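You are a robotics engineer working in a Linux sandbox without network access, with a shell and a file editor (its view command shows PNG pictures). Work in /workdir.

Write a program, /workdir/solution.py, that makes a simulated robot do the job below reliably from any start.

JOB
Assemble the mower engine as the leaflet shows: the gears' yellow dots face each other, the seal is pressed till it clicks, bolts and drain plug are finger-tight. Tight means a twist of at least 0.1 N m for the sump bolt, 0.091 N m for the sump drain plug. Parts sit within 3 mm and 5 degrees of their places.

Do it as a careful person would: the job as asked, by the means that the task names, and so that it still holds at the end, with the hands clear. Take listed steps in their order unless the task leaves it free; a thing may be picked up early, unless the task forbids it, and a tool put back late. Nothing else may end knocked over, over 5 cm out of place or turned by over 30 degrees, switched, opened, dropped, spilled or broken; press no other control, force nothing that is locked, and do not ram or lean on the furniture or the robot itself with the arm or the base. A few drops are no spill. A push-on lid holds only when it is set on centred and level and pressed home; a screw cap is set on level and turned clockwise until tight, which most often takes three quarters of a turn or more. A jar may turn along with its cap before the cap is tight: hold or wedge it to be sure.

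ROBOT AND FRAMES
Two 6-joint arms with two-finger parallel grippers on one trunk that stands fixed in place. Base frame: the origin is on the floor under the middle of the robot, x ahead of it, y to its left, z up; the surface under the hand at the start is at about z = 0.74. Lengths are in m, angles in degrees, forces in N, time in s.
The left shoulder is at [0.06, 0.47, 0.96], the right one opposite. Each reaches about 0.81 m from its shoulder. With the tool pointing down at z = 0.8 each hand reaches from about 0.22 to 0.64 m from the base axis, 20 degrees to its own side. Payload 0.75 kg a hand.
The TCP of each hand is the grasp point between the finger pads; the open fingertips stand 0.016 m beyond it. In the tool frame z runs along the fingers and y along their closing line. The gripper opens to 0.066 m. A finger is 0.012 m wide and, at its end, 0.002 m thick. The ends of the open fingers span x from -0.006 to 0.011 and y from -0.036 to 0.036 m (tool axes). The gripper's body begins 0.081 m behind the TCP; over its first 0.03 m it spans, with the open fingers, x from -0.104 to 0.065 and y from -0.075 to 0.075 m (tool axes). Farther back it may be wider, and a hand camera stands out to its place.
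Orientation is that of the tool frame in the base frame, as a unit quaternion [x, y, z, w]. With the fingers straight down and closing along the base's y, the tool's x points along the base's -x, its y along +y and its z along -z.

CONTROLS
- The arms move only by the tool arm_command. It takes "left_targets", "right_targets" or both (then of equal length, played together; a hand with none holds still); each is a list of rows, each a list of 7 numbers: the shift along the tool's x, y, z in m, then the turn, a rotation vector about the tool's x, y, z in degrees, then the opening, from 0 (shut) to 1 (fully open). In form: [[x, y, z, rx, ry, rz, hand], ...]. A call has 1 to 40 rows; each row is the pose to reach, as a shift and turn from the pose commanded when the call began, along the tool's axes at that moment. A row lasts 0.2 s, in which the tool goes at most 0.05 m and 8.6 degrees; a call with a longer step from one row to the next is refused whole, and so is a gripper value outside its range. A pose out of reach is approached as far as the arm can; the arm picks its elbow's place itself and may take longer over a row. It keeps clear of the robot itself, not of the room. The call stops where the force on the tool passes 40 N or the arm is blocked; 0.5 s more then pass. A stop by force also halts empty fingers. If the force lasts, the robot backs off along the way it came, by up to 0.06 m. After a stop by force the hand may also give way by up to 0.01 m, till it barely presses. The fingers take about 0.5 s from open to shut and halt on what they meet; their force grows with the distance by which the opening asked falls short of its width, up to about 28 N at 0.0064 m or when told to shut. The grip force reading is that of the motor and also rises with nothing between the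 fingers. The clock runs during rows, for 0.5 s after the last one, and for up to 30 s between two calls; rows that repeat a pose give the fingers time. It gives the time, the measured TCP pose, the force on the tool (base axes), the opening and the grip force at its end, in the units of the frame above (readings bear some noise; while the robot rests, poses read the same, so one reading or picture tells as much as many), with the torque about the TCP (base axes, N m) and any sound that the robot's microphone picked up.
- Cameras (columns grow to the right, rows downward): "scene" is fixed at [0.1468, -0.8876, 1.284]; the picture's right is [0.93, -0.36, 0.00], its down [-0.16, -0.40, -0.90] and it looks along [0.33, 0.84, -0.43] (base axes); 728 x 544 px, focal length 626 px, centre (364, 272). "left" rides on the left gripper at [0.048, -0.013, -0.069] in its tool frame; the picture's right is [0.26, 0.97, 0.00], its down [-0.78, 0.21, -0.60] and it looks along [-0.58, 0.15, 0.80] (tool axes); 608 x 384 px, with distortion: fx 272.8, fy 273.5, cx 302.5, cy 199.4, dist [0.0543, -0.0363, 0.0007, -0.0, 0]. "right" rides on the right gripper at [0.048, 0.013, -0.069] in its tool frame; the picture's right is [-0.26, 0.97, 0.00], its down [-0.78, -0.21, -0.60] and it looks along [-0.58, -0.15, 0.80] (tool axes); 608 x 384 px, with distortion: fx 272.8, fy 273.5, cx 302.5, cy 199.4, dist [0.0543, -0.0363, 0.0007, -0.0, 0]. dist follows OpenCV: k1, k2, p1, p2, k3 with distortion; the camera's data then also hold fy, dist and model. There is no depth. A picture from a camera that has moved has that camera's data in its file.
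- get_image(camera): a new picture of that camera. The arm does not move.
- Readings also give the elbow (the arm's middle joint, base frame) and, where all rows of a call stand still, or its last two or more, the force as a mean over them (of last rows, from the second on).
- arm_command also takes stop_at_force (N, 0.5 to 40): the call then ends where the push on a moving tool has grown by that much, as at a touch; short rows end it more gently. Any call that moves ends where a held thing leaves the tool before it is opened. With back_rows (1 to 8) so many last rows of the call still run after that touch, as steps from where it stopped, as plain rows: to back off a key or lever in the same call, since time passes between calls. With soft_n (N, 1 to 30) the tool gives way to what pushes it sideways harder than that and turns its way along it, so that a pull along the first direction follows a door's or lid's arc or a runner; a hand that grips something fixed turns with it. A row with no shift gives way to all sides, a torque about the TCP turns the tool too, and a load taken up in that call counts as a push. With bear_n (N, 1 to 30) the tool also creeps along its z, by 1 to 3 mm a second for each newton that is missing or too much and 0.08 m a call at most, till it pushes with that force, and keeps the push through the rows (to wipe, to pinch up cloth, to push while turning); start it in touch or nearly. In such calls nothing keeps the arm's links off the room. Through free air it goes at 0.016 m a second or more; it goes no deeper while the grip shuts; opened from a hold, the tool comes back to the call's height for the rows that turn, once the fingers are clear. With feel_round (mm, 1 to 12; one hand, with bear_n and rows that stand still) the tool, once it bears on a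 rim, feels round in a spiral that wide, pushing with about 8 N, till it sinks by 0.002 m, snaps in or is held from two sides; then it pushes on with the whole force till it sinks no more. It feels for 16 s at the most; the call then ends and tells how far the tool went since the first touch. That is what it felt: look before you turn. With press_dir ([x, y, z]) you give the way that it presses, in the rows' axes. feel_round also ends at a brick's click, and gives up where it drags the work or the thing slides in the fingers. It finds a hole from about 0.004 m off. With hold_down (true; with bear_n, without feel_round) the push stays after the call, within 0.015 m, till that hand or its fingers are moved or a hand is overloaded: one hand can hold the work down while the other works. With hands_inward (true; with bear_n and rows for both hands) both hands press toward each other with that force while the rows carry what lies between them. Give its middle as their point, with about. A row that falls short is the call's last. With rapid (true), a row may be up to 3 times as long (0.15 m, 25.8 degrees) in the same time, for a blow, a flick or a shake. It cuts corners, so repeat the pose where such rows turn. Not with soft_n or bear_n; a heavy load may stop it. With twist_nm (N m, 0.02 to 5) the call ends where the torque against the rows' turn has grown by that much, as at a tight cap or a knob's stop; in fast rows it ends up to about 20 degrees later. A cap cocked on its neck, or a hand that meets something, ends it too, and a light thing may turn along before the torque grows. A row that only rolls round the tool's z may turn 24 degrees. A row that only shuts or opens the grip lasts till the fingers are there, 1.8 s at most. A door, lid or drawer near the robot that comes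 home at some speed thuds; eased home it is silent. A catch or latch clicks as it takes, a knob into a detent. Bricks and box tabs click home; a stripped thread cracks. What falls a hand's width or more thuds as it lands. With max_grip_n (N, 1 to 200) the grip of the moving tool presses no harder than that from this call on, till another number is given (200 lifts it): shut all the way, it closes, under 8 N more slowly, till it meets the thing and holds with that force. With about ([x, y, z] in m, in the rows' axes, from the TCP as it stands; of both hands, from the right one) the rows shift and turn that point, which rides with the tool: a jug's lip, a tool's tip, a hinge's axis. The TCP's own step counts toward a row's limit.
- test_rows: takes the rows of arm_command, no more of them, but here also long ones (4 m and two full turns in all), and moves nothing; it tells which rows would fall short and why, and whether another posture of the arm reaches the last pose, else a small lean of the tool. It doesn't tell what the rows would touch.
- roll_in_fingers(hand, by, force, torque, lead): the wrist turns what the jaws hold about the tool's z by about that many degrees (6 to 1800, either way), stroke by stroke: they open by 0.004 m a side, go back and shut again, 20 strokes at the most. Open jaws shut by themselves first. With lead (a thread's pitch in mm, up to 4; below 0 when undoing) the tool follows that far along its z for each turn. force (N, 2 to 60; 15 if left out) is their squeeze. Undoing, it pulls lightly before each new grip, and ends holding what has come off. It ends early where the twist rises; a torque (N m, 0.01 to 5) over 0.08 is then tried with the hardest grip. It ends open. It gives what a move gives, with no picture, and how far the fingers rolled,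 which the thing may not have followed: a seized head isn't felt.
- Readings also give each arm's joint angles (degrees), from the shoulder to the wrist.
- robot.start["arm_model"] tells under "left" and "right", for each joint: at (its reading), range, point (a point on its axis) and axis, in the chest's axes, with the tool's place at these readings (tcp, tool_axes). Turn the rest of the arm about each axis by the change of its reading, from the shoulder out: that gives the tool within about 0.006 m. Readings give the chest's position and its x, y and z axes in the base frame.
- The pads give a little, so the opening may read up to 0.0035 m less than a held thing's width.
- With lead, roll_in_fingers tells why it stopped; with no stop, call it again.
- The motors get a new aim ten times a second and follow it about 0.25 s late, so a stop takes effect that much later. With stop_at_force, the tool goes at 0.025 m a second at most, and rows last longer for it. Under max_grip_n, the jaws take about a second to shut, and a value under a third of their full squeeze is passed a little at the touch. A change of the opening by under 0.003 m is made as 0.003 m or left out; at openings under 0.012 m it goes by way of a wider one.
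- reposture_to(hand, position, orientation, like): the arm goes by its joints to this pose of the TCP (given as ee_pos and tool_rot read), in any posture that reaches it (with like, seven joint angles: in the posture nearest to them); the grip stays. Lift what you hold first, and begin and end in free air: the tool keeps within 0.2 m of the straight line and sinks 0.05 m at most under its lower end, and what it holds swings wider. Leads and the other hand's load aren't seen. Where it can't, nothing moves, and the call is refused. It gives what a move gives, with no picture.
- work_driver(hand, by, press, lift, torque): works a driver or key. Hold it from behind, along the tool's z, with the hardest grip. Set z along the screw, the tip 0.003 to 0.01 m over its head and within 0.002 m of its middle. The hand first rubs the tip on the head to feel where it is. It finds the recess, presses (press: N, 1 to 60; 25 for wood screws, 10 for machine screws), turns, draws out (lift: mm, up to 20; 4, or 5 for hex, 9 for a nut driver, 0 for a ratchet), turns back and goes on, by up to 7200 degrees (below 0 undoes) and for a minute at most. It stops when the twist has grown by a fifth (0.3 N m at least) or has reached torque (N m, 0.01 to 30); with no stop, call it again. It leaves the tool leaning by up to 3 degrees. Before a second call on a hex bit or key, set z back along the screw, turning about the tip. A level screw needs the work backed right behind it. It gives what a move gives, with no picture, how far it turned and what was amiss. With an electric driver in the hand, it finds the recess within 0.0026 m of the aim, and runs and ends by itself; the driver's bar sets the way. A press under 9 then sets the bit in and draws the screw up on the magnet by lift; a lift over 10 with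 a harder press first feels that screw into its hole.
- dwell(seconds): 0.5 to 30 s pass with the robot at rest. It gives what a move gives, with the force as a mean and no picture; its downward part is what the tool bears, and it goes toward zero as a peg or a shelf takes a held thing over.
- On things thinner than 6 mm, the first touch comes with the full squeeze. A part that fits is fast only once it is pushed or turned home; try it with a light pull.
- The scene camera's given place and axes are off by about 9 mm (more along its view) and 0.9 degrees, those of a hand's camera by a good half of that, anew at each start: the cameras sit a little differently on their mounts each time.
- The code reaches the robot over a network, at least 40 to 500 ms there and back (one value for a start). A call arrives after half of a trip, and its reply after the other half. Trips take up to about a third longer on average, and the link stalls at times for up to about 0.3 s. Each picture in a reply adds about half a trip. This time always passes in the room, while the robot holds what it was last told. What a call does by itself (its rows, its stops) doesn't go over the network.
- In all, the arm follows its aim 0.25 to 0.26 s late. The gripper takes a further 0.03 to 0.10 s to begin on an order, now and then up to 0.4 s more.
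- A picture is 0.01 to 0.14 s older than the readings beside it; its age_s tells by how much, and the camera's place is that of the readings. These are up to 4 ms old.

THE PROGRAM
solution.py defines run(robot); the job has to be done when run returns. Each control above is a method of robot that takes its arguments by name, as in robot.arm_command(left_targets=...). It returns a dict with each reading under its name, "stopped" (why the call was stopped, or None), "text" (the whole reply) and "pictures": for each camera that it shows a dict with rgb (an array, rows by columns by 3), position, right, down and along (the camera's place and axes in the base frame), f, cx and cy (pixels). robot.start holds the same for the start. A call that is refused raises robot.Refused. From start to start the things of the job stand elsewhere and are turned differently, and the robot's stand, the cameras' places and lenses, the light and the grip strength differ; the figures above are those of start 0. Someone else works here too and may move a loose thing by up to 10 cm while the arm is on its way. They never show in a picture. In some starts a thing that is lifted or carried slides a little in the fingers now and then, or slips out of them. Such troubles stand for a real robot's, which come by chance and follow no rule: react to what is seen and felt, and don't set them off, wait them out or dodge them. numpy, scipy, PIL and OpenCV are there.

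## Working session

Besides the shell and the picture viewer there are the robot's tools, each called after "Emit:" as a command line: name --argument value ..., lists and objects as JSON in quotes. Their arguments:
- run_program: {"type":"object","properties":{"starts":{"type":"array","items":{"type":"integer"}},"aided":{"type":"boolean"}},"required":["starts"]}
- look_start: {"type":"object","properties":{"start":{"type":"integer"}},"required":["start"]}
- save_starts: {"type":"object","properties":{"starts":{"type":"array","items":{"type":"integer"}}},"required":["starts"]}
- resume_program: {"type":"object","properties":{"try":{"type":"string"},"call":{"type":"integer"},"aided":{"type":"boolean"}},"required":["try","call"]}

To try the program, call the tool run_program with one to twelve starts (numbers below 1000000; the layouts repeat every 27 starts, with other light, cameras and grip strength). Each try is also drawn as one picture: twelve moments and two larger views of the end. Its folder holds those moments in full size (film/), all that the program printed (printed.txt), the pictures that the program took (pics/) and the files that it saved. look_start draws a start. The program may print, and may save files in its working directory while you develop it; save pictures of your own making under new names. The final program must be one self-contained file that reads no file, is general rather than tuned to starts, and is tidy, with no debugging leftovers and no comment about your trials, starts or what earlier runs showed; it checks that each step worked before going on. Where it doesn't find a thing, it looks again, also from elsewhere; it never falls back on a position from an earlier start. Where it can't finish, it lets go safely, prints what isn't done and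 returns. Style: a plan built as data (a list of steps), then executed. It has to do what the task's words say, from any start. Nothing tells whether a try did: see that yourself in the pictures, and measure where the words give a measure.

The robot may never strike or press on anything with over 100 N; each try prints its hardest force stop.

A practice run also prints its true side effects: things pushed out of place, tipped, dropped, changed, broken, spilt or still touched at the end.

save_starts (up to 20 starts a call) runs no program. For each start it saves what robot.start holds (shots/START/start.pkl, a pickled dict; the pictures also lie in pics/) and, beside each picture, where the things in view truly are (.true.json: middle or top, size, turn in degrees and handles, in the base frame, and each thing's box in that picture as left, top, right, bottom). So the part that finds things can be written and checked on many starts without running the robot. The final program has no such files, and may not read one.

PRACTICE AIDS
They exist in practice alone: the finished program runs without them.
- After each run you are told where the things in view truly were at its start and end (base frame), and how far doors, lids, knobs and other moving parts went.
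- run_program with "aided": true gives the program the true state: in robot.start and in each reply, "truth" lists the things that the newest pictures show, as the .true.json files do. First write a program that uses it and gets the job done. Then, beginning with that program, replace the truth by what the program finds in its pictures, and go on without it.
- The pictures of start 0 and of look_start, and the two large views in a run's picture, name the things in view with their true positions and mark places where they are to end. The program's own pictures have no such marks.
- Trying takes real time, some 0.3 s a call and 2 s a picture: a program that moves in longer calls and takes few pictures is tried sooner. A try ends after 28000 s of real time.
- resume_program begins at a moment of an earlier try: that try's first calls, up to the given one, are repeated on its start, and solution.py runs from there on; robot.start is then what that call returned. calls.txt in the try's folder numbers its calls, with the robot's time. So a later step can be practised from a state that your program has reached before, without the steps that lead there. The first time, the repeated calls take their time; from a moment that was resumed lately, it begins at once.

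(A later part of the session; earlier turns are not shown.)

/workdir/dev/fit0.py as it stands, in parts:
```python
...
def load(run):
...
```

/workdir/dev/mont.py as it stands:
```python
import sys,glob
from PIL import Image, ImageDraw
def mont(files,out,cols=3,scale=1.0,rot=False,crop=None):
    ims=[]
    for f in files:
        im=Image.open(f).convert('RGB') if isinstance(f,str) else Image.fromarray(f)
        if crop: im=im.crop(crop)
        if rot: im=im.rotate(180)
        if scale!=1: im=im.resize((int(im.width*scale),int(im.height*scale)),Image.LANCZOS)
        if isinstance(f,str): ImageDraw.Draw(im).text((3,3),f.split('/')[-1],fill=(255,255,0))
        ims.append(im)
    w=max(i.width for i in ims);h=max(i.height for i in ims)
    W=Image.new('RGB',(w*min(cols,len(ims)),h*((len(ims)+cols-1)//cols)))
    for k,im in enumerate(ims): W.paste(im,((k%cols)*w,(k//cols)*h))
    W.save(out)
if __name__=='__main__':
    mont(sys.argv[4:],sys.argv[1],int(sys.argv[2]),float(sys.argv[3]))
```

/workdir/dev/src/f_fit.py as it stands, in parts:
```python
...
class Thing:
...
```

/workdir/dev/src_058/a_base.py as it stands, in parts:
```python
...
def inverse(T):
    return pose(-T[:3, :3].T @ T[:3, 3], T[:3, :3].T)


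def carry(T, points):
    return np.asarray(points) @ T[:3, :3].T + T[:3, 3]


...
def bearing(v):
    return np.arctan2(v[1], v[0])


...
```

```bash
cd /workdir/dev/src; cat e_shapes.py
```

```text
# ---------------------------------------------------------------------------- shapes

def circle(radius, at=(0, 0), count=None, phase=0.0):
    a = phase + np.linspace(0, 2 * np.pi, count or int(max(16, 4 * radius)), endpoint=False)
    return np.c_[np.cos(a), np.sin(a)] * np.reshape(radius, (-1, 1)) + at


def box(x0, x1, y0, y1):
    return np.array([(x0, y0), (x1, y0), (x1, y1), (x0, y1)], float)


def teeth(count, pitch_radius, phase=0.0):
    a = (np.arange(count)[:, None] + phase + [-0.33, -0.11, 0.11, 0.33]).ravel() * 2 * np.pi / count
    return np.c_[np.cos(a), np.sin(a)] * (pitch_radius + np.tile([-1.7, 1.5, 1.5, -1.7], count))[:, None]


def belt(wheels, grown):
    """The outline of a belt round circles (x, y, radius), grown outward."""
    points = np.vstack([circle(r + grown, (x, y), 120) for x, y, r in wheels]).astype(np.float32)
    return cv2.convexHull(points)[:, 0].astype(float)


class Shape:
    """A solid as maps of its top and bottom, and the edges that show on it. It is drawn in millimetres."""

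    CELL = 0.5

    def __init__(self, reach):
        self.reach = reach
        steps = np.arange(-reach, reach + self.CELL / 2, self.CELL)
        self.grid = np.stack(np.meshgrid(steps, steps, indexing='ij'), -1).astype(np.float32)
        self.top = np.full(self.grid.shape[:2], -1e3, np.float32)
        self.bottom = -self.top
        self.edges, self.walls = np.zeros((0, 9)), np.zeros((0, 6))

    def covered(self, outline):
        mask = np.zeros(self.top.shape, np.uint8)
        cv2.fillPoly(mask, [np.round((outline[:, ::-1] + self.reach) / self.CELL * 16).astype(np.int32)], 1, shift=4)
        return mask > 0

    def line(self, outline, z, outward=0.0, upward=1.0):
        """An edge along a closed, anticlockwise outline."""
        sides = np.roll(outline, -1, 0) - outline
        ends = np.cumsum(norm(sides))
        count = int(np.clip(ends[-1] / 1.3, 14, 40 + ends[-1] / 3))
        way = (np.arange(count) + 0.5) * ends[-1] / count
        i = np.searchsorted(ends, way)
        along = unit(sides[i])
        points = outline[i] + sides[i] - along * (ends[i] - way)[:, None]
        one = np.ones(count)
        self.edges = np.vstack([self.edges, np.c_[points, z * one, along, 0 * one,
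                                                  along[:, 1] * outward, -along[:, 0] * outward, upward * one]])
        return self

    def lathe(self, profile, at=(0, 0), shown=True):
        """A turned piece. Its profile (radius, height) runs outward along the bottom, up and back in."""
        profile = np.array(profile, float)
        radius = norm(self.grid - at)
        sides = np.roll(profile, -1, 0) - profile
        normals = unit(sides)[:, ::-1] * [1, -1]
        for (r, z), (dr, dz), normal, before in zip(profile, sides, normals, np.roll(normals, 1, 0)):
            if dr:
                part = (radius - r) / dr
                within = (part >= 0) & (part <= 1)
                self.top[within] = np.maximum(self.top, z + part * dz)[within]
                self.bottom[within] = np.minimum(self.bottom, z + part * dz)[within]
            if shown and r and normal @ before < 0.9:
                self.line(circle(r, at, 90), z, *unit(normal + before))
            if shown and dz > 2.5 and normal[0] > 0.8:
                heights = (np.arange(int(dz / 1.3)) + 0.5) / int(dz / 1.3)
                self.walls = np.vstack([self.walls] + [(*at, r + t * dr, z + t * dz, *normal) for t in heights])
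        return self

    def prism(self, outline, z0, z1, shown='top'):
        within = self.covered(outline)
        self.top[within], self.bottom[within] = np.maximum(self.top[within], z1), np.minimum(self.bottom[within], z0)
        if 'top' in shown:
            self.line(outline, z1, 0.7, 0.7)
        if 'foot' in shown:
            self.line(outline, z0, 0.9, 0.4)
        if 'corners' in shown:
            for corner, z in itertools.product(outline, np.arange(z0 + 1, z1, 1.5)):
                self.edges = np.vstack([self.edges, (*corner, z, *UP, *unit(corner - outline.mean(0)), 0)])
        return self

    def cut(self, outline, mouth, floor=-1e3):
        within = self.covered(outline)
        self.top[within], self.edges = floor, self.edges[~within[self.cells(self.edges)]]
        return self.line(outline, mouth, -0.7, 0.7)

    def bore(self, radius, at, mouth, floor=-1e3):
        return self.cut(circle(radius, at, 90), mouth, floor)

    def done(self):
        """Drops the edges that other pieces have buried."""
        points, outward = self.edges[:, :3], self.edges[:, 6:]
        beside = points + 0.9 * np.sign(norm(outward[:, :2]))[:, None] * unit(outward * [1, 1, 0]) - 0.4 * UP
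        flush = (outward[:, 2] > 0) & (outward[:, 2] < 0.75) & (np.abs(self.heights(beside)[1] - points[:, 2]) < 0.05)
        concave = self.heights(points - 0.9 * outward * [1, 1, 0])[1] > points[:, 2] + 0.4
        self.edges = self.edges[~(flush & ~concave) & ~self.holds(points + outward)]
        solid = self.top > self.bottom
        corners = np.vstack([np.c_[self.grid[solid], face[solid]] for face in (self.top, self.bottom)])
        self.low, self.high = corners.min(0) * MM, corners.max(0) * MM
        solid[1::2] = solid[:, 1::2] = False
        layers = np.linspace(1, 0, 2 if self.reach > 50 else int((self.high - self.low)[2] / (1.5 * MM)) + 2)
        self.cloud = np.vstack([np.c_[self.grid[solid], (self.bottom + t * (self.top - self.bottom))[solid]] for t in layers]) * MM
        flat = (solid & (cv2.morphologyEx(self.top, cv2.MORPH_GRADIENT, np.ones((5, 5))) < 1.5)).nonzero()
        self.faces = np.c_[self.grid[flat], self.top[flat]][::1 + len(flat[0]) // 200] * MM
        del self.grid
        return self

    def cells(self, points):
        return tuple(np.clip((points[..., k] + self.reach) / self.CELL + 0.5, 0, len(self.top) - 1).astype(int) for k in (0, 1))

    def heights(self, points):
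        cells = self.cells(points)
        return self.bottom[cells], self.top[cells]

    def holds(self, points):
        bottom, top = self.heights(points)
        return (points[..., 2] > bottom) & (points[..., 2] < top)

    def blocks(self, points, eye):
        """Which of these points the solid hides from the eye; all in metres, in its own frame."""
        way = unit(eye - points) + 1e-9
        near, far = (self.low - points) / way, (self.high - points) / way
        enter = np.maximum(np.minimum(near, far).max(1), 0)
        leave = np.minimum(np.maximum(near, far).min(1), norm(eye - points))
        hidden = leave > enter
        if hidden.any():
            count = int(np.clip((leave - enter).max() / (1.2 * MM), 4, 60))
            steps = enter[hidden, None] + (leave - enter)[hidden, None] * (np.arange(count) + 0.5) / count
            hidden[hidden] = self.holds((points[hidden, None] + way[hidden, None] * steps[..., None]) / MM).any(1)
        return hidden

    def silhouette(self, eye):
        """The bounds of a flat shape as the eye sees them: its lower edges where its sides face that way."""
        averted = ((eye / MM - self.edges[:, :3])[:, :2] * self.edges[:, 6:8]).sum(1) < 0
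        return np.c_[self.edges[:, :2], self.edges[:, 2] * averted] * MM, self.edges[:, 3:6]

    def outline(self, eye):
        """The edges and contours that the eye sees: points and directions, in metres."""
        centre, radius, z, out, up = self.walls[:, :2], *self.walls[:, 2:].T
        to_eye = eye[:2] / MM - centre
        cosine = (out * radius - up * (eye[2] / MM - z)) / (out * norm(to_eye) + 1e-9)
        edges = [self.edges]
        for side in (-1, 1):
            a = bearing(to_eye.T) + side * np.arccos(np.clip(cosine, -1, 1))
            u = np.c_[np.cos(a), np.sin(a)]
            contour = np.c_[centre + u * radius[:, None], z, -u * up[:, None], out, u * out[:, None], up]
            edges.append(contour[np.abs(cosine) < 0.9])
        edges = np.vstack(edges)
        edges = edges[~self.blocks((edges[:, :3] + 0.6 * edges[:, 6:]) * MM, eye)]
        return edges[:, :3] * MM, edges[:, 3:6]


def tube(inner, outer, z0, z1):
    return [(inner, z0), (outer, z0), (outer, z1), (inner, z1)]


def hexagon(across_flats):
    return circle(across_flats / np.sqrt(3), count=6)


# The engine's frame stands on the bench under the crank, with x toward the cylinder.
CAM_AT, GOVERNOR_AT, PLUG_AT = (24.25, -53.3), (-37.1, -47.3), (-46.25, -19.45)
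DOWELS_AT = [(6.8, 59.1), (-4.2, -99.8)]
BOLTS_AT = [(-46.1, 37.45), (60.8, -92.35), (52.85, 27.5), (-56.8, -79.15)]
WALL = [(0, 0, 55), (*CAM_AT, 49), (*GOVERNOR_AT, 32.5)]
RIM = 71.7


def flange(z0, z1, hollow, shown='top'):
    shape = Shape(165 if z0 else 112).prism(belt(WALL, 3.35), z0, z1, shown)
    for at in DOWELS_AT + BOLTS_AT:
        shape.prism(circle(9.5, at, 60), z0, z1, shown)
    return shape.cut(belt(WALL, -3.35), z1) if hollow else shape


def crankcase():
    shape = flange(16, RIM, True).prism(box(-93, 99, -127, 81), 0, 16, shown='').prism(belt(WALL, 0), 16, 20, shown='')
    shape.prism(box(57, 156, -26, 26), 20, 66, shown='').prism(box(87, 154, -44, 44), 0, 71, shown='')
    shape.prism(belt([(-3, 0, 38), (22, 0, 18)], 0), 20, 58, shown='')
    shape.lathe([(0, 58), (15, 58), (15, 61.6), (11, 61.6), (11, 117.9), (9, 119.9), (9, 142.9), (6.9, 146), (0, 146)])
    shape.lathe(tube(7.15, 12.2, 20, 39), CAM_AT)
    shape.lathe([(0, 20), (8, 20), (8, 62.8), (3, 62.8), (3, 84.5), (2, 86.5), (0, 86.5)], GOVERNOR_AT)
    for at in DOWELS_AT + BOLTS_AT:
        shape.bore(5.2 if at in DOWELS_AT else 4.25, at, RIM, 58)
    return shape.done()


def gasket():
    shape = flange(0, 1.8, True)
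    for at in DOWELS_AT + BOLTS_AT:
        shape.bore(5.6 if at in DOWELS_AT else 4.8, at, 1.8)
    return shape.done()


def cover():
    shape = flange(0, 24.7, False, 'top foot').lathe(tube(0, 10, 24.7, 32.6), CAM_AT).lathe(tube(0, 11.3, 24.7, 30.3), PLUG_AT)
    shape.lathe([(0, 24.7), (23, 24.7), (23, 40.2), (18.3, 40.2), (17.7, 34.5), (0, 34.5)])
    for at in BOLTS_AT:
        shape.bore(4.47, at, 24.7)
    return shape.bore(11.4, (0, 0), 34.5).bore(6.15, PLUG_AT, 30.3).done()


def camshaft():
    shape = Shape(43).lathe([(0, 0), (4.7, 0), (7, 3), (7, 14), (0, 14)]).lathe(tube(0, 9, 14, 37), shown=False)
    shape.lathe(tube(0, 39, 37, 47), shown=False).line(teeth(52, 39, 0.5), 47).line(circle(3.3, (34, 0)), 47)
    shape.lathe([(0, 47), (10, 47), (10, 49.5), (7, 49.5), (7, 73), (4.7, 76), (0, 76)])
    for at in circle(24.5, count=4, phase=np.pi / 4):
        shape.bore(4.6, at, 47, 46)
    return shape.done()


def governor():
    shape = Shape(26).lathe(tube(3.2, 22.5, 0, 8), shown=False).line(teeth(30, 22.5), 8).lathe(tube(3.2, 6.3, 8, 10.6))
    return shape.prism(box(9, 18.5, -5, 5), 8, 19).prism(box(-18.5, -9, -5, 5), 8, 19).done()


def leaflet():
    shape = Shape(215).prism(box(0, 193, -210, 210), 0, 2)
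    for x in range(8, 150, 4):
        within = shape.covered(box(x - 6, x + 4, -210, 210))
        shape.top[within] = x * 1.73
    return shape.done()


def rack():
    shape = Shape(132).prism(box(-37.5, 37.5, -128, 128), 0, 16).prism(box(5.5, 37.5, -33, 128), 16, 32).bore(7.5, (0, -94.5), 16, 5)
    for y in (5, 47, 89):
        shape.bore(5.7, (-20.5, y), 16, 5)
    for y in (-16, 26, 68, 110):
        shape.bore(4.5, (20, y), 32, 5)
    return shape.done()


def stand(length, span, height, plate):
    shape = Shape(length / 2 + 5).prism(box(-plate / 2, plate / 2, -span / 2, span / 2), 0, 3, shown='')
    for y in (-span / 2, span / 2):
        shape.prism(box(-length / 2, length / 2, y - 3.5, y + 3.5), 0, height)
    return shape.done()


def shapes():
    return {
        'leaflet': leaflet(), 'rack': rack(), 'gasket stand': stand(170, 64, 13.3, 55), 'washer stand': stand(28.5, 26, 11, 28.5),
        'crankcase': crankcase(), 'gasket': gasket(), 'cover': cover(), 'camshaft': camshaft(), 'governor gear': governor(),
        'timing gear': Shape(23).lathe(tube(11.2, 19.5, 0, 14), shown=False).line(teeth(26, 19.5), 14)
                                .bore(11.2, (0, 0), 14).line(circle(2.7, (16.6, 0)), 14).done(),
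        'sleeve': Shape(8).lathe([(3.2, 0), (5.9, 0), (6.05, 17), (0, 17), (0, 14), (3.2, 14)]).done(),
        'washer': Shape(19).lathe(tube(11.4, 17.85, 0, 1.8), shown=False).line(circle(11.4), 1.8).line(circle(17.85), 1.8).done(),
        'bearing': Shape(23).lathe(tube(11.15, 22, 0, 12)).line(circle(14.2), 12).line(circle(19.05), 12).done(),
        'dowel': Shape(7).lathe([(0, 0), (3.9, 0), (5, 1.5), (5, 18.5), (3.9, 20), (0, 20)]).done(),
        'seal': Shape(19).lathe([(11.3, 0), (17, 0), (17.9, 1), (17.9, 7.5), (17.5, 8), (12.5, 8), (11.3, 5)]).line(circle(14.25), 8).line(circle(16.25), 8).done(),
        'pulley': Shape(29).lathe([(9.15, 0), (27, 0), (27, 2), (20, 11), (27, 18.5), (27, 20), (14, 20), (14, 22.9), (9.15, 22.9)]).done(),
        'plug': Shape(12).lathe([(0, 0), (4.5, 0), (6, 3), (6, 8.6), (10.3, 8.6), (10.3, 10.2), (0, 10.2)])
                         .prism(hexagon(16), 10.2, 19.8, shown='top corners foot').done(),
        'bolt': Shape(11).lathe([(0, 0), (2.7, 0), (4.05, 3), (4.05, 16.8), (3.75, 16.9), (3.75, 37.9), (8.5, 37.9), (8.5, 39.3), (0, 39.3)])
                         .prism(hexagon(13), 39.3, 49, shown='top corners').done(),
    }


SHAPES = shapes()
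```

```bash
cd /workdir/dev/src; cat g_find.py d_survey.py; cat ../lib.py ../sol.sh
```

```text
# ---------------------------------------------------------------------------- finding things

# Chromas against that of the bench, and how widely each strays.
GREY, BLUE, GREEN = (-0.24, -0.25, 0.13), (-0.85, -0.72, 0.4), (-0.7, 0.12, 0.3)
YELLOW, RED, WOODEN = (-0.05, 0.52, 0.2), (0.3, -0.2, 0.3), (-0.03, 0.08, 0.2)

# How a kind looks: its colour, how many times it repeats in a turn (0: round), the leans (degrees)
# at which it comes to rest, the score of its edges when it fits, and the radius (mm) of its dot.
Looks = namedtuple('Looks', 'colour repeats leans score dot', defaults=(0,))
LOOKS = {
    'crankcase': Looks(GREY, 1, (0,), 0.78), 'leaflet': Looks(GREY, 1, (0,), 0.7), 'cover': Looks(GREY, 1, (0,), 0.78),
    'gasket': Looks(GREEN, 1, (0,), 0.85), 'camshaft': Looks(GREY, 1, (0, 49.5, 126), 0.55, 34),
    'pulley': Looks(YELLOW, 0, (0,), 0.79), 'bearing': Looks(RED, 0, (0,), 0.85), 'washer': Looks(YELLOW, 0, (0,), 0.88),
    'sleeve': Looks(BLUE, 0, (0, 90), 0.8), 'timing gear': Looks(GREY, 1, (0,), 0.55, 16.6), 'seal': Looks(GREY, 0, (0,), 0.86),
    'governor gear': Looks(GREY, 2, (0,), 0.45), 'plug': Looks(YELLOW, 6, (0, 104, 55), 0.58),
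    'rack': Looks(WOODEN, 1, (0,), 0.85), 'gasket stand': Looks(WOODEN, 2, (0,), 0.75), 'washer stand': Looks(WOODEN, 2, (0,), 0.65),
    'bolt': Looks(GREY, 6, (82,), 0.58), 'dowel': Looks(GREY, 0, (0, 90), 0.65),
}
FIXTURES = ('crankcase', 'leaflet', 'rack', 'gasket stand', 'washer stand')
KEYED, THREADED, BROAD = ('timing gear', 'camshaft', 'gasket', 'cover'), ('bolt', 'plug'), ('gasket', 'cover')
SLIM = ('sleeve', 'dowel', 'bolt', 'plug')
EVERYTHING = [*LOOKS, 'bolt', 'bolt', 'bolt', 'dowel']
NEXT_TEETH = np.arange(-8, 9) * DEG


def feet(kind):
    """The points of a part that have to find their holes or pins."""
    return np.c_[DOWELS_AT, [0, 0]] * MM if kind in BROAD else np.zeros((1, 3))


def likeness(tint, colour):
    return np.exp(-((tint[..., 0] - colour[0]) ** 2 + (tint[..., 1] - colour[1]) ** 2) / (2 * colour[2] ** 2))


def set_on_bench(thing):
    """The thing, turned as it is, resting on the bench with its middle over the origin."""
    return thing.at(shifted(thing.T, [*-thing.middle[:2], BENCH - thing.points(3000)[:, 2].min()]))


class Plan:
    """The bench from above, layer by layer: the level edges and the colours that the pictures agree on."""

    def __init__(self, views, corner, size):
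        self.views, self.corner, self.shape = views, np.array(corner), np.round(np.divide(size, 2 * MM)).astype(int) * 2
        self.layers, self.open = {}, np.ones(self.shape, np.float32)

    def cells(self, points):
        return np.round((points[..., :2] - self.corner) / MM).astype(np.int32)

    def bench(self):
        """The corners of the bench's top, by its colour and its edges."""
        layer, options = self.layer(0, 2), []
        wood = np.clip(layer[..., 2] * 8 + 1, -1, 1) * np.any(layer != 0, -1)
        for turn in np.arange(-2, 2.1, 0.4) * DEG:
            corners = np.array([(1, 1), (1, -1), (-1, -1), (-1, 1)]) * BENCH_SIZE / 2 @ rot_z(turn)[:2, :2].T
            inside, sides = np.zeros((2, 321, 521), np.float32)
            cells = np.round(corners[:, ::-1] / (2 * MM)).astype(np.int32) + [260, 160]
            cv2.fillConvexPoly(inside, cells, 1)
            for k in range(4):
                cv2.line(sides, cells[k - 1], cells[k], (-1) ** k)
            score = sum(cv2.filter2D(image, -1, kernel / np.abs(kernel).sum(), borderType=cv2.BORDER_CONSTANT)
                        for image, kernel in ((wood, inside), (layer[..., 0], sides)))
            options.append((score.max(), corners + self.corner + np.array(np.unravel_index(score.argmax(), score.shape)) * 2 * MM))
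        return max(options, key=lambda option: option[0])[1]

    def restrict(self, outline, inside):
        """From now on looks only well inside a convex outline, or well outside it."""
        mask = cv2.fillConvexPoly(np.zeros(self.shape, np.uint8), cv2.convexHull(self.cells(outline)[:, ::-1].copy()), 1)
        self.open *= mask if inside else 1 - cv2.dilate(mask, np.ones((7, 7)))

    def layer(self, height, cell=1):
        """Edges as vectors of twice their angle, and tints, at this many millimetres."""
        if (height, cell) not in self.layers:
            self.layers[height, cell] = self.gather(height) if cell == 1 else \
                cv2.GaussianBlur(self.layer(height), (0, 0), 1.2)[::cell, ::cell] * np.float32([2, 2, 1, 1])
        return self.layers[height, cell]

    def gather(self, height):
        total = np.zeros((*self.shape, 5), np.float32)
        for view in self.views:
            over = view.eye[2] - BENCH - height * MM
            first, last = (np.clip((view.eye[:2] + k * over - self.corner) / MM, 0, self.shape).astype(int) for k in (-1.3, 1.3))
            if (last - first).min() < 8:
                continue
            corner = self.corner + first * MM
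            top, valid = view.plan_view(corner, last - first, MM, BENCH + height * MM)
            smooth = cv2.GaussianBlur(np.sqrt(top + np.float32(6)) @ Sighting.BLEND.T, (0, 0), 0.7)
            dx, dy = (cv2.Sobel(smooth, cv2.CV_32F, k, 1 - k, scale=1 / 8) for k in (0, 1))
            xx, xy, yy = (np.einsum('ijk,ijk->ij', a, b) for a, b in ((dx, dx), (dx, dy), (dy, dy)))
            x, y = (((corner[k] - view.eye[k] + np.arange((last - first)[k]) * MM) / over) ** 2 for k in (0, 1))
            weight = (valid / (1 + x[:, None] + y) ** 3 / over ** 2).astype(np.float32)
            share = weight / (xx + yy + 0.1)
            total[first[0]:last[0], first[1]:last[1]] += np.dstack(
                [(yy - xx) * share, -2 * xy * share, view.tint(top)[..., :2] * weight[..., None], weight])
        return total[..., :4] / (total[..., 4:] + 0.1)

    def match(self, thing, cell):
        """How well a thing's edges and colour fit with it over each cell instead of over the origin."""
        half = int(thing.radius / MM / cell) + 8

        def stamp(points, values):
            kernel = np.zeros((2 * half + 1,) * 2, np.float32)
            np.add.at(kernel, tuple(np.round(points[:, :2] / MM / cell).astype(int).T + half), values)
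            return kernel

        def layer_of(points):
            return int(np.median(points[:, 2] - BENCH) / MM / 4 + 0.5) * 4

        points, along = thing.shape.outline(carry(inverse(thing.T), thing.middle + UP))
        points, along = carry(thing.T, points), along @ thing.T[:3, :3].T
        height = layer_of(points)
        near = np.abs(points[:, 2] - BENCH - height * MM) < 6 * MM
        layer, angle = self.layer(height, cell), 2 * bearing(along[near].T)
        body = thing.points(20000)
        inside = (stamp(body[np.abs(body[:, 2] - BENCH - height * MM) < 10 * MM], 1) > 0).astype(np.float32)
        whole = (stamp(body, 1) > 0).astype(np.float32)
        around = cv2.dilate(whole, np.ones((3, 3)), iterations=5) - cv2.dilate(whole, np.ones((3, 3)))
        colour = LOOKS[thing.kind].colour
        terms = [(likeness(layer[..., 2:], colour) * (colour is not WOODEN), inside / inside.sum() - 0.8 * around / around.sum()),
                 (layer[..., 0], stamp(points[near], np.cos(angle) / len(angle))),
                 (layer[..., 1], stamp(points[near], np.sin(angle) / len(angle)))]
        mask = self.open[::cell, ::cell]
        return mask * sum(cv2.filter2D(image * mask, -1, kernel, borderType=cv2.BORDER_CONSTANT) for image, kernel in terms)

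    def guesses(self, kind, tilt, known):
        """The likeliest poses of a kind at one lean, apart from where known things are."""
        looks, size = LOOKS[kind], Thing(kind, pose()).radius
        cell = 2 if size > 30 * MM else 1
        whole = 2 * np.pi / (1 if tilt else looks.repeats) if tilt or (looks.repeats and not looks.dot and size > 20 * MM) else 1e-3
        trials = [set_on_bench(Thing(kind, pose(rotation=rot_z(turn) @ rot_y(tilt))))
                  for turn in np.arange(0, whole, np.clip(4 * MM / size, 2.5 * DEG, 15 * DEG))]
        best, which = -1.0, 0
        for i, trial in enumerate(trials):
            score = self.match(trial, cell)
            best, which = np.maximum(best, score), np.where(score > best, i, which)
        peaks = np.argwhere((best == cv2.dilate(best, np.ones((13, 13)))) & (best > 0.1))
        for peak in peaks[np.argsort(-best[tuple(peaks.T)])]:
            trial, place = trials[which[tuple(peak)]], self.corner + peak * cell * MM
            if overlap(trial.at(shifted(trial.T, [*place, 0 if kind in FIXTURES else 14 * MM])), known) < 0.3:
                yield trial.at(shifted(trial.T, [*place, 0]))


def overlap(thing, others):
    """The share of a thing that lies in others."""
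    points = thing.points(150)
    inside = np.zeros(len(points), bool)
    for other in others:
        if other is not thing and norm(other.middle - thing.middle) < other.radius + thing.radius:
            inside |= other.holds(points)
    return inside.mean()


def rests_on(thing, other):
    covered = np.any([thing.holds(other.points() + UP * rise * MM) for rise in range(1, 8)], axis=0)
    return thing.middle[2] > other.middle[2] + MM and covered.mean() > 0.015


def tints(points, sights, others):
    """The mean tint at each of these points with how often it is washed out by glare, and which of them are seen."""
    total, count = np.zeros((len(points), 4)), np.zeros(len(points))
    for s in sights:
        seen = visible(points, s.view, others)
        rgb = sample(s.view.rgb, s.view.project(points[seen]))
        total[seen] += np.c_[s.view.tint(rgb), rgb.max(1) > 245]
        count += seen
    return total / np.maximum(count, 1)[:, None], count > 0


def spun(T, angle):
    return T @ pose(rotation=rot_z(angle))


def face_dot(thing, sights, others):
    """Turns a gear's pose so that its dot lies on the spot that is brighter and yellower than both its sides."""
    turns, radius = np.arange(0, 360, 2) * DEG, LOOKS[thing.kind].dot
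    ring = np.c_[circle(radius * MM, count=180), np.full(180, thing.shape.faces[:, 2].min() + MM)]
    tint, seen = tints(carry(thing.T, ring), sights, others)
    shine, aside = np.where(seen, tint[:, 1] + tint[:, 2], -np.inf), round(5.5 / radius / (2 * DEG))
    sides = np.maximum(np.roll(shine, aside), np.roll(shine, -aside))
    dot = np.maximum(shine - np.maximum(sides, np.median(shine[seen]) if seen.any() else 0) - 0.15, 0)
    peak = turns[(dot + np.roll(dot, 1) + np.roll(dot, -1)).argmax()]
    near = wrap(turns - peak)
    weight = dot * (np.abs(near) < 4.5 / radius)
    face_dot.last = dot.max(), dot[np.abs(near) > 8 / radius].max()  #dev
    return spun(thing.T, peak + (weight @ near) / (weight.sum() + 1e-9)), dot.max() > 0.1


def rate(thing, sights, others):
    """About 1 for a thing whose edges and colour the pictures show."""
    looks = LOOKS[thing.kind]
    body = thing.shape.faces if lean(thing.T) < 0.3 else thing.shape.cloud[::len(thing.shape.cloud) // 150 | 1]
    tint, seen = tints(carry(thing.T, body) + 0.5 * MM * UP, sights, [o for o in others if o is not thing])
    colour = np.maximum(likeness(tint, looks.colour), 0.7 * tint[:, 3])[seen].mean() if seen.any() else 0.0
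    thing.parts = search([thing.T], sights)[1], colour  #dev
    return search([thing.T], sights)[1] / looks.score * min(1.0, 0.3 + colour / (0.7 if looks.colour is not RED else 0.5))


def fit(thing, views, others, reach=4 * MM, rises=(0,), respin=True):
    """The thing where the pictures show it, within reach of where it is thought to be."""
    looks, fitted = LOOKS[thing.kind], thing.at(thing.T)
    others = [o for o in others if o is not thing]
    lying, grain = lean(thing.T) > 20 * DEG, max(MM, reach / 5)
    sights = sightings(fitted, views, others, reach + max(rises) + thing.radius / 5)
    if not sights:
        return fitted
    poses = [fitted.T]
    if lying or (looks.repeats and not looks.dot and thing.radius > 20 * MM):
        poses = [turned(fitted.T, rot_z(k * grain / thing.radius), thing.middle) for k in range(-3, 4)]
    if respin and looks.dot:
        poses = [spun(T, k * 0.6 / looks.dot) for T in poses for k in range(-3, 5)][::3 if lying else 2]
    fitted.T, _ = search(poses, sights, lattice(reach, grain, rises), grain)
    dotted = True
    for _ in range(2):
        if respin and looks.dot:
            fitted.T, dotted = face_dot(fitted, sights, others)
        elif respin and looks.repeats > 1 and looks.colour is not WOODEN:
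            turns = np.arange(0, 360 / looks.repeats, 12) * DEG
            fitted.T, _ = search([spun(fitted.T, turn) for turn in turns], sights, lattice(MM, MM))
        sights = sightings(fitted, views, others)
        if looks.dot:
            fitted.T, _ = search([spun(fitted.T, turn) for turn in NEXT_TEETH], sights, lattice(0.5 * MM, 0.5 * MM))
        raised = len(sights) > 1 and (lying or fitted.T[2, 3] > BENCH + MM)
        likely = freedom((2, 2, 1.5 if raised else 0.2), (2, 2, 3) if raised else (0, 0, 3 * bool(looks.repeats)))
        if lying and looks.repeats:
            likely = np.vstack([likely, np.r_[0, 0, 0, fitted.T[:3, 2] * 4 * DEG]])
        fitted.T = refine(fitted.T, sights, likely)
    fitted.score = rate(fitted, sights, others) * (1.0 if dotted else 0.7)
    return fitted


def perches(gasket):
    """The poses of the gasket on its seat, and with either eye or both on top of a dowel."""
    yield gasket.T
    first, second = carry(gasket.T, feet(gasket.kind))
    for (one, other), roll in itertools.product(np.array([(11, 0), (0, 11), (11, 11)]) * MM, np.arange(-8, 9, 4) * DEG):
        along = unit(second - first + UP * (other - one))
        yield shifted(turned(gasket.T, rot(along * roll) @ righting(unit(second - first), along), first), UP * one)


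def fit_on_axis(thing, views, others, highest):
    """The thing where the pictures show it: in its place, or up to so much above it."""
    if thing.kind == 'gasket':
        poses, turns = perches(thing), np.arange(-3, 4) * DEG
        steps, grain, likely = lattice(6 * MM, 1.5 * MM), 2 * MM, freedom((3, 3, 3), (3, 3, 2))
    else:
        poses = [shifted(thing.T, UP * rise) for rise in np.arange(0, highest + 3 * MM, 6 * MM)]
        turns = NEXT_TEETH if thing.kind in KEYED else np.arange(0, 60 if thing.kind in THREADED else 1, 10) * DEG
        steps, grain = lattice(0.5 * MM, 0.5 * MM, np.arange(-3, 4) * MM), MM
        likely = freedom((0.4, 0.4, 2), (0.2, 0.2, 2 * bool(LOOKS[thing.kind].repeats)))
    fits = []
    for T in poses:
        seen = thing.at(T)
        sights = sightings(seen, views, others, 12 * MM)
        if thing.kind == 'washer' and T[2, 3] > thing.T[2, 3] + 10 * MM:
            # It may hang askew on the shaft.
            tilts = [T @ pose(rotation=rot(level(way * DEG) * tilt * DEG)) for way in range(0, 360, 30) for tilt in (8, 16)]
            seen.T = refine(search([T, *tilts], sights, steps, grain)[0], sights, freedom((1.5, 1.5, 2), (6, 6, 0)), (5, 3, 2, 1.5))
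        else:
            seen.T = refine(search([spun(T, turn) for turn in turns], sights, steps, grain)[0], sights, likely)
        seen.score = rate(seen, sightings(seen, views, others), others) - 0.04 * bool(fits)
        fits.append(seen)
    return max(fits, key=lambda seen: seen.score)


def find(plan, kind, count, known):
    """The best fitting things of a kind, best first, that do not lie in known things or in each other."""
    size = Thing(kind, pose()).radius
    fits, found = [], []
    for tilt in LOOKS[kind].leans:
        for guess in itertools.islice(plan.guesses(kind, tilt * DEG, known), count + (3 if size > 80 * MM else 7 if size > 20 * MM else 18)):
            thing = fit(guess, plan.views, known)
            if kind not in FIXTURES and (thing.score < 0.93 or overlap(thing, known) > 0.1):
                fits.append(fit(guess, plan.views, known, rises=np.arange(0, 25, 2) * MM))
                fits[-1].score *= 0.95
            fits.append(thing)
            found = []
            for thing in sorted(fits, key=lambda t: -t.score):
                if overlap(thing, known + found) < 0.3 and not any(other.surrounds(thing.middle) for other in known + found):
                    found.append(thing)
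            if sum(thing.score > 0.85 for thing in found) >= count:
                return found
    return found


def stand_under(gasket):
    return Thing('gasket stand', pose([*carry(gasket.T, [3 * MM, -25 * MM, 0])[:2], BENCH], rot_z(bearing(gasket.T[:, 0]))))


def find_all(views, kinds, known, bench=None, corner=(0.2, -0.7), size=(0.72, 1.4)):
    """Things of these kinds beside the known ones, and the bench's outline."""
    plan, found = Plan(views, corner, size), []
    bench = plan.bench() if bench is None else bench
    plan.restrict(bench + unit(bench - bench.mean(0)) * 12 * MM, inside=True)
    for kind in sorted(set(kinds), key=list(LOOKS).index):
        for leaflet in (thing for thing in known + found if thing.kind == 'leaflet'):
            plan.restrict(leaflet.points(20000), inside=False)
        count = list(kinds).count(kind)
        if kind == 'gasket stand':
            fits = [fit(stand_under(thing), views, known + found) for thing in found if thing.kind == 'gasket']
        else:
            fits = find(plan, kind, count, known + found)
        report(kind, count, fits)  #dev
        found += [thing for thing in fits[:count] if thing.score > (0.65 if kind in FIXTURES else 0.55)]
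    return found, bench


# ---------------------------------------------------------------------------- survey

# Where the right hand looks from (x, y, z, heading, pitch); the left one mirrors it.
SURVEY = [(0.31, -0.48, 0.97, -160, -35), (0.58, -0.60, 0.99, -170, -35), (0.56, -0.34, 1.00, -60, -15),
          (0.37, 0.00, 0.94, -80, -20), (0.32, -0.29, 0.93, -60, -35), (0.31, -0.17, 0.95, 10, -25),
          (0.57, -0.18, 0.99, 60, 20), (0.60, -0.55, 0.99, 90, -15), (0.60, -0.46, 0.99, 130, -15),
          (0.51, -0.61, 0.98, 110, -15), (0.32, -0.59, 0.93, 30, -35), (0.31, -0.49, 0.94, 90, -35),
          (0.58, -0.30, 0.97, 180, -35), (0.57, -0.11, 0.95, 180, -35), (0.59, -0.16, 0.99, 170, -35),
          (0.50, -0.01, 0.95, 180, -35), (0.43, -0.03, 0.97, 170, -35)]
PARK = (0.33, -0.52, 1.03, 0, 0)


def station(arm, x, y, z, heading, pitch):
    return arm.chain.backward(pose([x, y * arm.side, z], tool_axes(heading * arm.side * DEG, pitch * DEG)))
"""dev loader: execs the src parts into this module"""
import glob as _g, os as _os, sys, pickle, time
for _f in sorted(_g.glob('/workdir/dev/src/*.py')):
    exec(compile(open(_f).read(), _f, 'exec'))
np.set_printoptions(precision=2, suppress=True, linewidth=220)
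sys.path.insert(0, '/workdir/dev')
from mont import mont
class FakeRobot:
    def __init__(s, start): s.start = start
def dump_views(views, arms, name, **more):
    out = []
    for v in views:
        d = dict(v.__dict__); d['arm'] = v.arm.hand; out.append({k: x for k, x in d.items() if not k.startswith('_')})
    pickle.dump(dict(views=out, arms={a.hand: dict(errors=a.errors, mount=a.mount, **({'tips': a.tips, 'wood': a.wood})) for a in arms}, **more), open(name, 'wb'))
def load_views(name):
    D = pickle.load(open(name, 'rb'))
    R = FakeRobot(pickle.load(open('/workdir/shots/0/start.pkl', 'rb')))
    A = {h: Arm(R, h) for h in ('left', 'right')}
    for h, a in A.items(): a.__dict__.update(D['arms'][h])
    V = []
    for d in D['views']:
        v = View.__new__(View); v.__dict__.update(d); v.arm = A[d['arm']]; V.append(v)
    for a in A.values():
        if a.wood is None and any(v.arm is a for v in V): a.wood = wood_colour([v for v in V if v.arm is a])
    return A, V, D
def overlay(v, things, p, half, n=300, gamma=.7, others=()):
    """crop around p with the things' visible edges drawn"""
    uv0=v.project(np.array(p,float));r=half/((p-v.eye)@v.T[:3,2])*v.focal[0];k=n/(2*r)
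    M=np.array([[k,0,n/2-k*uv0[0]],[0,k,n/2-k*uv0[1]]]);im=cv2.warpAffine(v.rgb,M,(n,n),flags=cv2.INTER_CUBIC)
    im=(255*(im/255)**gamma).astype(np.uint8)
    for t in things:
        s=Sighting(t,v,[o for o in list(things)+list(others) if o is not t],0)
        for u in v.project(carry(t.T,s.points))@M[:,:2].T+M[:,2]:
            if abs(u).max()<5000: cv2.circle(im,tuple(int(x) for x in np.round(u*8)),6,(255,0,255),-1,cv2.LINE_AA,3)
    return im

NAMES={'timing gear':'timing gear','camshaft':'camshaft','governor gear':'governor gear','governor sleeve':'sleeve','thrust washer':'washer','ball bearing':'bearing','dowel pin':'dowel','sump gasket':'gasket','sump cover':'cover','drive pulley':'pulley','oil seal':'seal','sump drain plug':'plug','sump bolt':'bolt'}
def all_truth(n):
    import json
    out=[]
    for f in _g.glob('/workdir/shots/%d/pics/*.true.json'%(n%27)):
        t=json.load(open(f))
        for e in (t if isinstance(t,list) else t['things']):
            if e['name'] in NAMES and not any(o['name']==e['name'] and norm(np.subtract(o['centre'],e['centre']))<.004 for o in out): out.append(e)
    return out

def report(kind,count,F): pass
def load_shop(n,robot=None):
    A,V,D=load_views(f'/workdir/data/s{n}.pkl');K,bench=pickle.load(open(f'/workdir/data/k{n}.pkl','rb'))
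    S=Shop(robot or A['left'].robot)
    for a in S.arms: a.__dict__.update(D['arms'][a.hand]); a.wood=A[a.hand].wood
    S.things=[Thing(*k) for k in K if not(n==2 and k[0]=='gasket stand')];S.bench=bench
    return S
SCALE=np.repeat([MM,DEG],3)
LOG=dict(calls=0,t=0,n=0,robot=None)
def fmt(a):
    if isinstance(a,(float,np.floating)): return '%.2f'%a
    if isinstance(a,np.ndarray): return '['+' '.join('%.1f'%x for x in a.ravel())+']'
    if isinstance(a,Hold): return 'H(%g,%g,%g)'%(a.floor,a.roll,a.askew)
    if isinstance(a,tuple): return '('+' '.join(map(fmt,a))+')'
    return str(a)
def note(*a,view=None,things=()):
    tag=''
    if view is not None:
        LOG['n']+=1;tag=' #%d'%LOG['n'];_os.makedirs('v',exist_ok=True)
        d={k:x for k,x in view.__dict__.items() if k not in('hidden',)};d['arm']=view.arm.hand;d['wood']=view.arm.wood
        pickle.dump((d,[(t.kind,t.T) for t in things],a[0]),open('v/%d.pkl'%LOG['n'],'wb'))
    open('log.txt','a').write('%4d %5.0f '%(LOG['calls'],LOG['t'])+' '.join(map(fmt,a))+tag+'\n')
class Spy:
    """counts calls, logs stops and sounds"""
    def __init__(s,robot): s.r=robot;s.start=robot.start;s.Refused=robot.Refused;LOG['robot']=s;s.truth=None
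    def __getattr__(s,name):
        def call(**k):
            try: r=getattr(s.r,name)(**k)
            except s.Refused as e: note('REFUSED',name,str(e)[:200]);raise
            LOG['calls']+=1;LOG['t']=r.get('t',LOG['t']);s.truth=r.get('truth') or s.truth
            for key in r:
                if (key=='stopped' or key not in s.start and 'mean' not in key and key!='truth') and r[key] and 'torque grew' not in str(r[key]) and 'allow a turn' not in key and 'stopped in' not in key and 'so far' not in key: note(key.upper(),r[key])
            open('texts.txt','a').write('--- %d %s\n%s\n'%(LOG['calls'],name,r['text'] if name!='get_image' else ''))
            return r
        return call
class _A: pass
def load_note(run,n):
    d,th,tag=pickle.load(open(_g.glob('/workdir/runs/%s/v/%d.pkl'%(run,n))[0],'rb'));v=View.__new__(View);v.__dict__.update(d);v.arm=_A();v.arm.wood=d['wood'];v.arm.hand=d['arm']
    v.hide([carry(v.tool,c) for c in finger_corners(v.width)]);return v,[Thing(*t) for t in th],tag
def start_number(): return int(_os.getcwd().split('start')[-1])
def save_state(S,name):
    keys=('errors','tips','wood','mount','aim','sure','opening','leads','q','width')
    pickle.dump(dict(arms=[{k:getattr(a,k) for k in keys} for a in S.arms],things=[(t.kind,t.T,S.mounted.index(t)+1 if t in S.mounted else 0) for t in S.things],bench=S.bench,calls=LOG['calls'],surveys=S.surveys),open(name,'wb'))
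def load_state(name,robot):
    D=pickle.load(open(name,'rb'));S=Shop(FakeRobot(pickle.load(open('/workdir/shots/0/start.pkl','rb'))));S.robot=robot;S.bench=D['bench'];LOG['calls']=D['calls'];S.surveys=D.get('surveys',1)
    for a,d in zip(S.arms,D['arms']): a.__dict__.update(d);a.robot=robot
    S.busy=None
    for k,T,m in sorted(D['things'],key=lambda e:e[2]):
        S.things.append(Thing(k,T))
        if m: S.mounted.append(S.things[-1])
    return S
def keep(S,views):
    dump_views(views,S.arms,'survey%d.pkl'%S.surveys)
    pickle.dump(([(k.kind,k.T,k.score) for k in S.things],S.bench),open('known%d.pkl'%S.surveys,'wb'))
T0=time.time()
def true_note(S,i):
    p=S.mounted[-1].middle;E=[e for e in LOG['robot'].truth or [] if NAMES.get(e['name'])==PLAN[i].kind and norm(np.subtract(e['centre'],p))<.03]
    for e in E: note('true',PLAN[i].kind,'z %.1f'%(e['centre'][2]/MM-p[2]/MM),'yaw',e['yaw'],'tilt',e['tilt'],'engine %.1f'%(bearing(S.place_of(PLAN[0],0)[:,0])/DEG))
def drive(robot,state=None,steps=range(17)):
    """dev driver: from a saved state (resume), the saved survey of this start, or a new survey"""
    import traceback
    n=start_number();fails=0
    if state: S=load_state('/workdir/runs/%s.pkl'%state,Spy(robot))
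    elif _os.path.exists('/workdir/data/k%d.pkl'%n):
        S=load_shop(n,Spy(robot));S.surveys=1
        for a in S.arms: a.resume(); a.follow(a.paced(np.linspace(a.q,station(a,*PARK),20),1.)+[station(a,*PARK)])
    else:
        S=Shop(Spy(robot));S.get_ready();note('ready',len(S.things),*[(t.kind,t.score) for t in S.things if t.score<.85])
    for i in steps:
        note('=====',i,PLAN[i].kind,'real %d cpu %d'%(time.time()-T0,time.process_time()));save_state(S,'s%d.pkl'%i)
        try: S.carry_out(len(S.mounted),PLAN[i]);true_note(S,i)
        except Exception as e:
            note('FAIL',e if isinstance(e,Trouble) else traceback.format_exc()[-700:]);print('failed',i,PLAN[i].kind,e);fails+=1
            if fails>2 or i==9: return S
            try: S.free_hands()
            except Trouble: return S
    note('===== end');save_state(S,'s%d.pkl'%(i+1));S.park(S.arms);return S
def trace(a):
    open('trace.txt','a').write(' '.join('%.5f'%x for x in np.r_[LOG['calls'],a.side,a.q,a.aim,a.force,a.reply[a.hand+'_wrist_torque'],a.burden])+'\n')
#!/bin/bash
# sol.sh 'python body of run'
cat > /workdir/solution.py <<X
import sys; sys.path.insert(0,'/workdir/dev')
import os; os.environ['OMP_NUM_THREADS']=os.environ['OPENBLAS_NUM_THREADS']='1'
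from lib import *
def run(robot):
    $1
X
```

```bash
cd /workdir/dev; cat x_soft4.py | head -30; OMP_NUM_THREADS=1 python - <<'X'
from lib import *
import glob
st=pickle.load(open('/workdir/shots/0/start.pkl','rb'))
for j in st['arm_model']['left'] if isinstance(st['arm_model']['left'],list) else st['arm_model']['left'].items(): print(j)
for f in sorted(glob.glob('/workdir/data/k*.pkl'),key=lambda f:int(f.split('/k')[-1][:-4])%27):
    n=int(f.split('/k')[-1][:-4]);K,b=pickle.load(open(f,'rb'))
    E=[k[1] for k in K if k[0]=='crankcase'][0];L=[k[1] for k in K if k[0]=='leaflet'][0]
    near=[(k[0],tuple(np.round(carry(inverse(E),Thing(*k).middle)[:2]/MM).astype(int).tolist())) for k in K if k[0] not in('crankcase','leaflet') and abs(carry(inverse(E),Thing(*k).middle)[1])<.1 and carry(inverse(E),Thing(*k).middle)[0]>.08]
    print(n,'L%d'%(n%27),E[:2,3],'%.0f'%(bearing(E[:,0])/DEG),'leaf',L[:2,3],'%.0f'%(bearing(L[:,0])/DEG),near)
X
```

```text
from lib import *
import lib
def soft(robot):
    n=start_number();R=Spy(robot)
    def both(w,k=2):
        r=R.arm_command(left_targets=[[0]*6+[w/66]]*k,right_targets=[[0]*6+[w/66]]*k)
        return '%.1f|%.1f'%(r['left_gripper_width']/MM,r['right_gripper_width']/MM)
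    out=[]
    for w in (17,18,16,17):
        both(31);a=both(w+4);out.append('%g:%s %g:%s'%(w+4,a,w,both(w)))
    note('empty',*out);both(66)
    if n!=19: return
    S=load_shop(n,R)
    for a in S.arms: a.resume(); a.follow(a.paced(np.linspace(a.q,station(a,*PARK),20),1.)+[station(a,*PARK)])
    step=PLAN[8];t=[t for t in S.things if t.kind==step.kind][0];T0=t.T.copy()
    p=Routes(S,step,t).best_pick(3);a=p.arm;S.travel(a,shifted(t.T@p.grip,UP*HOVER),.031);S.recognise(a,t)
    for j in range(4):
        a.resume();tool=t.T@p.grip;a.glide(tool,.03);a.settle(tool,carry(tool,PAD),slacks(.8,1,1,1),2);S.recognise(a,t)
        a.pinch(18*MM);s='%s%.1f/%.1f'%('!'*bool(a.reply['stopped']),a.width/MM,a.reply[a.hand+'_finger_force'])
        L=Load(a,t,p.hold,p.grip);I=L.inside
        ok=a.glide(shifted(a.tool,UP*12*MM),.03);s+='>%s%.1f'%('!'*(not ok),a.reply[a.hand+'_finger_force']);L.measure([]);s+=' d%.0f'%(norm(gap(I,L.inside)[3:])/DEG)
        a.glide(shifted(L.tool_for(T0),UP*2.5*MM),.03);a.grip(.031);t.T=T0.copy();S.recognise(a,t);note('trial',s)
    a.lift(HOVER)
('at', [64.66, 41.61, 0.0, 34.93, -0.01, 104.55, 64.34])
('range', [[-175.0, 175.0], [-104.0, 70.0], [0.0, 0.0], [2.0, 178.0], [-175.0, 175.0], [-105.0, 126.0], [-175.0, 175.0]])
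('point', [[0.06, 0.47, -0.0481], [0.06, 0.47, 0.0], [0.06, 0.47, 0.0], [0.1643, 0.2497, 0.1848], [0.2476, 0.0739, 0.2313], [0.2892, -0.014, 0.2546], [0.2884, -0.0122, 0.1499]])
('axis', [[0.0, 0.0, -1.0], [0.9038, 0.428, 0.0], [0.0, 0.0, 0.0], [0.9038, 0.428, 0.0], [-0.4162, 0.8789, -0.2328], [0.9038, 0.428, 0.0002], [0.0079, -0.0173, 0.9998]])
('slides', [False, False, False, False, False, False, False])
('tcp', [0.2877, -0.0105, 0.0549])
('tool_axes', [[-1.0, 0.0047, 0.0072], [0.0049, 0.9998, 0.0173], [-0.0071, 0.0173, -0.9998]])
0 L0 [0.45 0.08] -0 leaf [0.86 0.02] -180 [('bolt', (143, -67))]
28 L1 [0.4  0.13] 1 leaf [0.63 0.05] 0 [('bolt', (157, -76)), ('bolt', (108, 72)), ('bolt', (189, -12))]
1 L1 [0.4  0.13] 1 leaf [0.63 0.04] 0 [('bolt', (109, 73)), ('bolt', (157, -77)), ('bolt', (189, -12))]
29 L2 [ 0.5  -0.06] 1 leaf [ 0.69 -0.14] -2 [('dowel', (151, -66))]
2 L2 [ 0.5  -0.06] 1 leaf [ 0.69 -0.14] -2 [('dowel', (151, -66))]
3 L3 [0.44 0.04] 1 leaf [ 0.65 -0.03] -2 [('bolt', (142, -85))]
30 L3 [0.44 0.04] 1 leaf [ 0.65 -0.03] -2 [('bolt', (143, -85))]
31 L4 [ 0.39 -0.07] 1 leaf [ 0.59 -0.14] -3 [('plug', (145, -89))]
4 L4 [ 0.39 -0.07] 1 leaf [ 0.59 -0.14] -3 [('plug', (145, -90))]
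32 L5 [ 0.44 -0.01] 1 leaf [ 0.66 -0.12] 1 []
5 L5 [ 0.44 -0.01] 1 leaf [ 0.66 -0.12] 1 []
6 L6 [0.4  0.09] 1 leaf [0.61 0.01] 1 []
33 L6 [0.4  0.08] 1 leaf [0.61 0.01] 1 []
34 L7 [0.44 0.08] 1 leaf [ 0.67 -0.01] 0 []
7 L7 [0.44 0.08] 1 leaf [ 0.67 -0.01] 0 []
35 L8 [0.45 0.18] -0 leaf [0.86 0.08] 179 [('bolt', (171, 38))]
8 L8 [0.45 0.18] -0 leaf [0.86 0.08] 179 [('bolt', (171, 38))]
9 L9 [0.39 0.13] 0 leaf [0.62 0.04] -0 [('bolt', (159, -68))]
37 L10 [0.45 0.08] 1 leaf [ 0.67 -0.01] 0 []
11 L11 [0.45 0.18] -0 leaf [0.67 0.09] -1 []
12 L12 [ 0.45 -0.01] 1 leaf [ 0.67 -0.1 ] 0 []
40 L13 [0.45 0.13] 0 leaf [0.64 0.11] 1 []
14 L14 [0.44 0.19] 1 leaf [0.66 0.1 ] 1 [('governor gear', (171, -78))]
42 L15 [0.44 0.14] 1 leaf [0.86 0.05] -180 [('seal', (132, -61)), ('bolt', (194, -55))]
43 L16 [0.4  0.19] 1 leaf [0.62 0.1 ] 0 []
44 L17 [0.45 0.09] 1 leaf [ 0.67 -0.01] 0 [('seal', (148, -90)), ('bolt', (175, -24))]
45 L18 [0.45 0.09] 1 leaf [0.67 0.02] -2 []
19 L19 [0.45 0.09] 1 leaf [0.67 0.  ] 0 []
47 L20 [0.4  0.23] 0 leaf [0.62 0.14] -0 [('plug', (159, -92)), ('dowel', (171, -20))]
48 L21 [0.45 0.09] 1 leaf [ 0.67 -0.  ] 0 [('bolt', (133, -70))]
49 L22 [ 0.44 -0.01] 1 leaf [ 0.66 -0.1 ] 0 [('bolt', (171, -68)), ('bolt', (183, 34))]
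50 L23 [ 0.39 -0.06] 1 leaf [ 0.61 -0.16] 2 [('bolt', (111, -66))]
51 L24 [0.44 0.29] 1 leaf [0.66 0.2 ] 0 []
52 L25 [ 0.44 -0.11] 1 leaf [ 0.63 -0.21] -5 []
```

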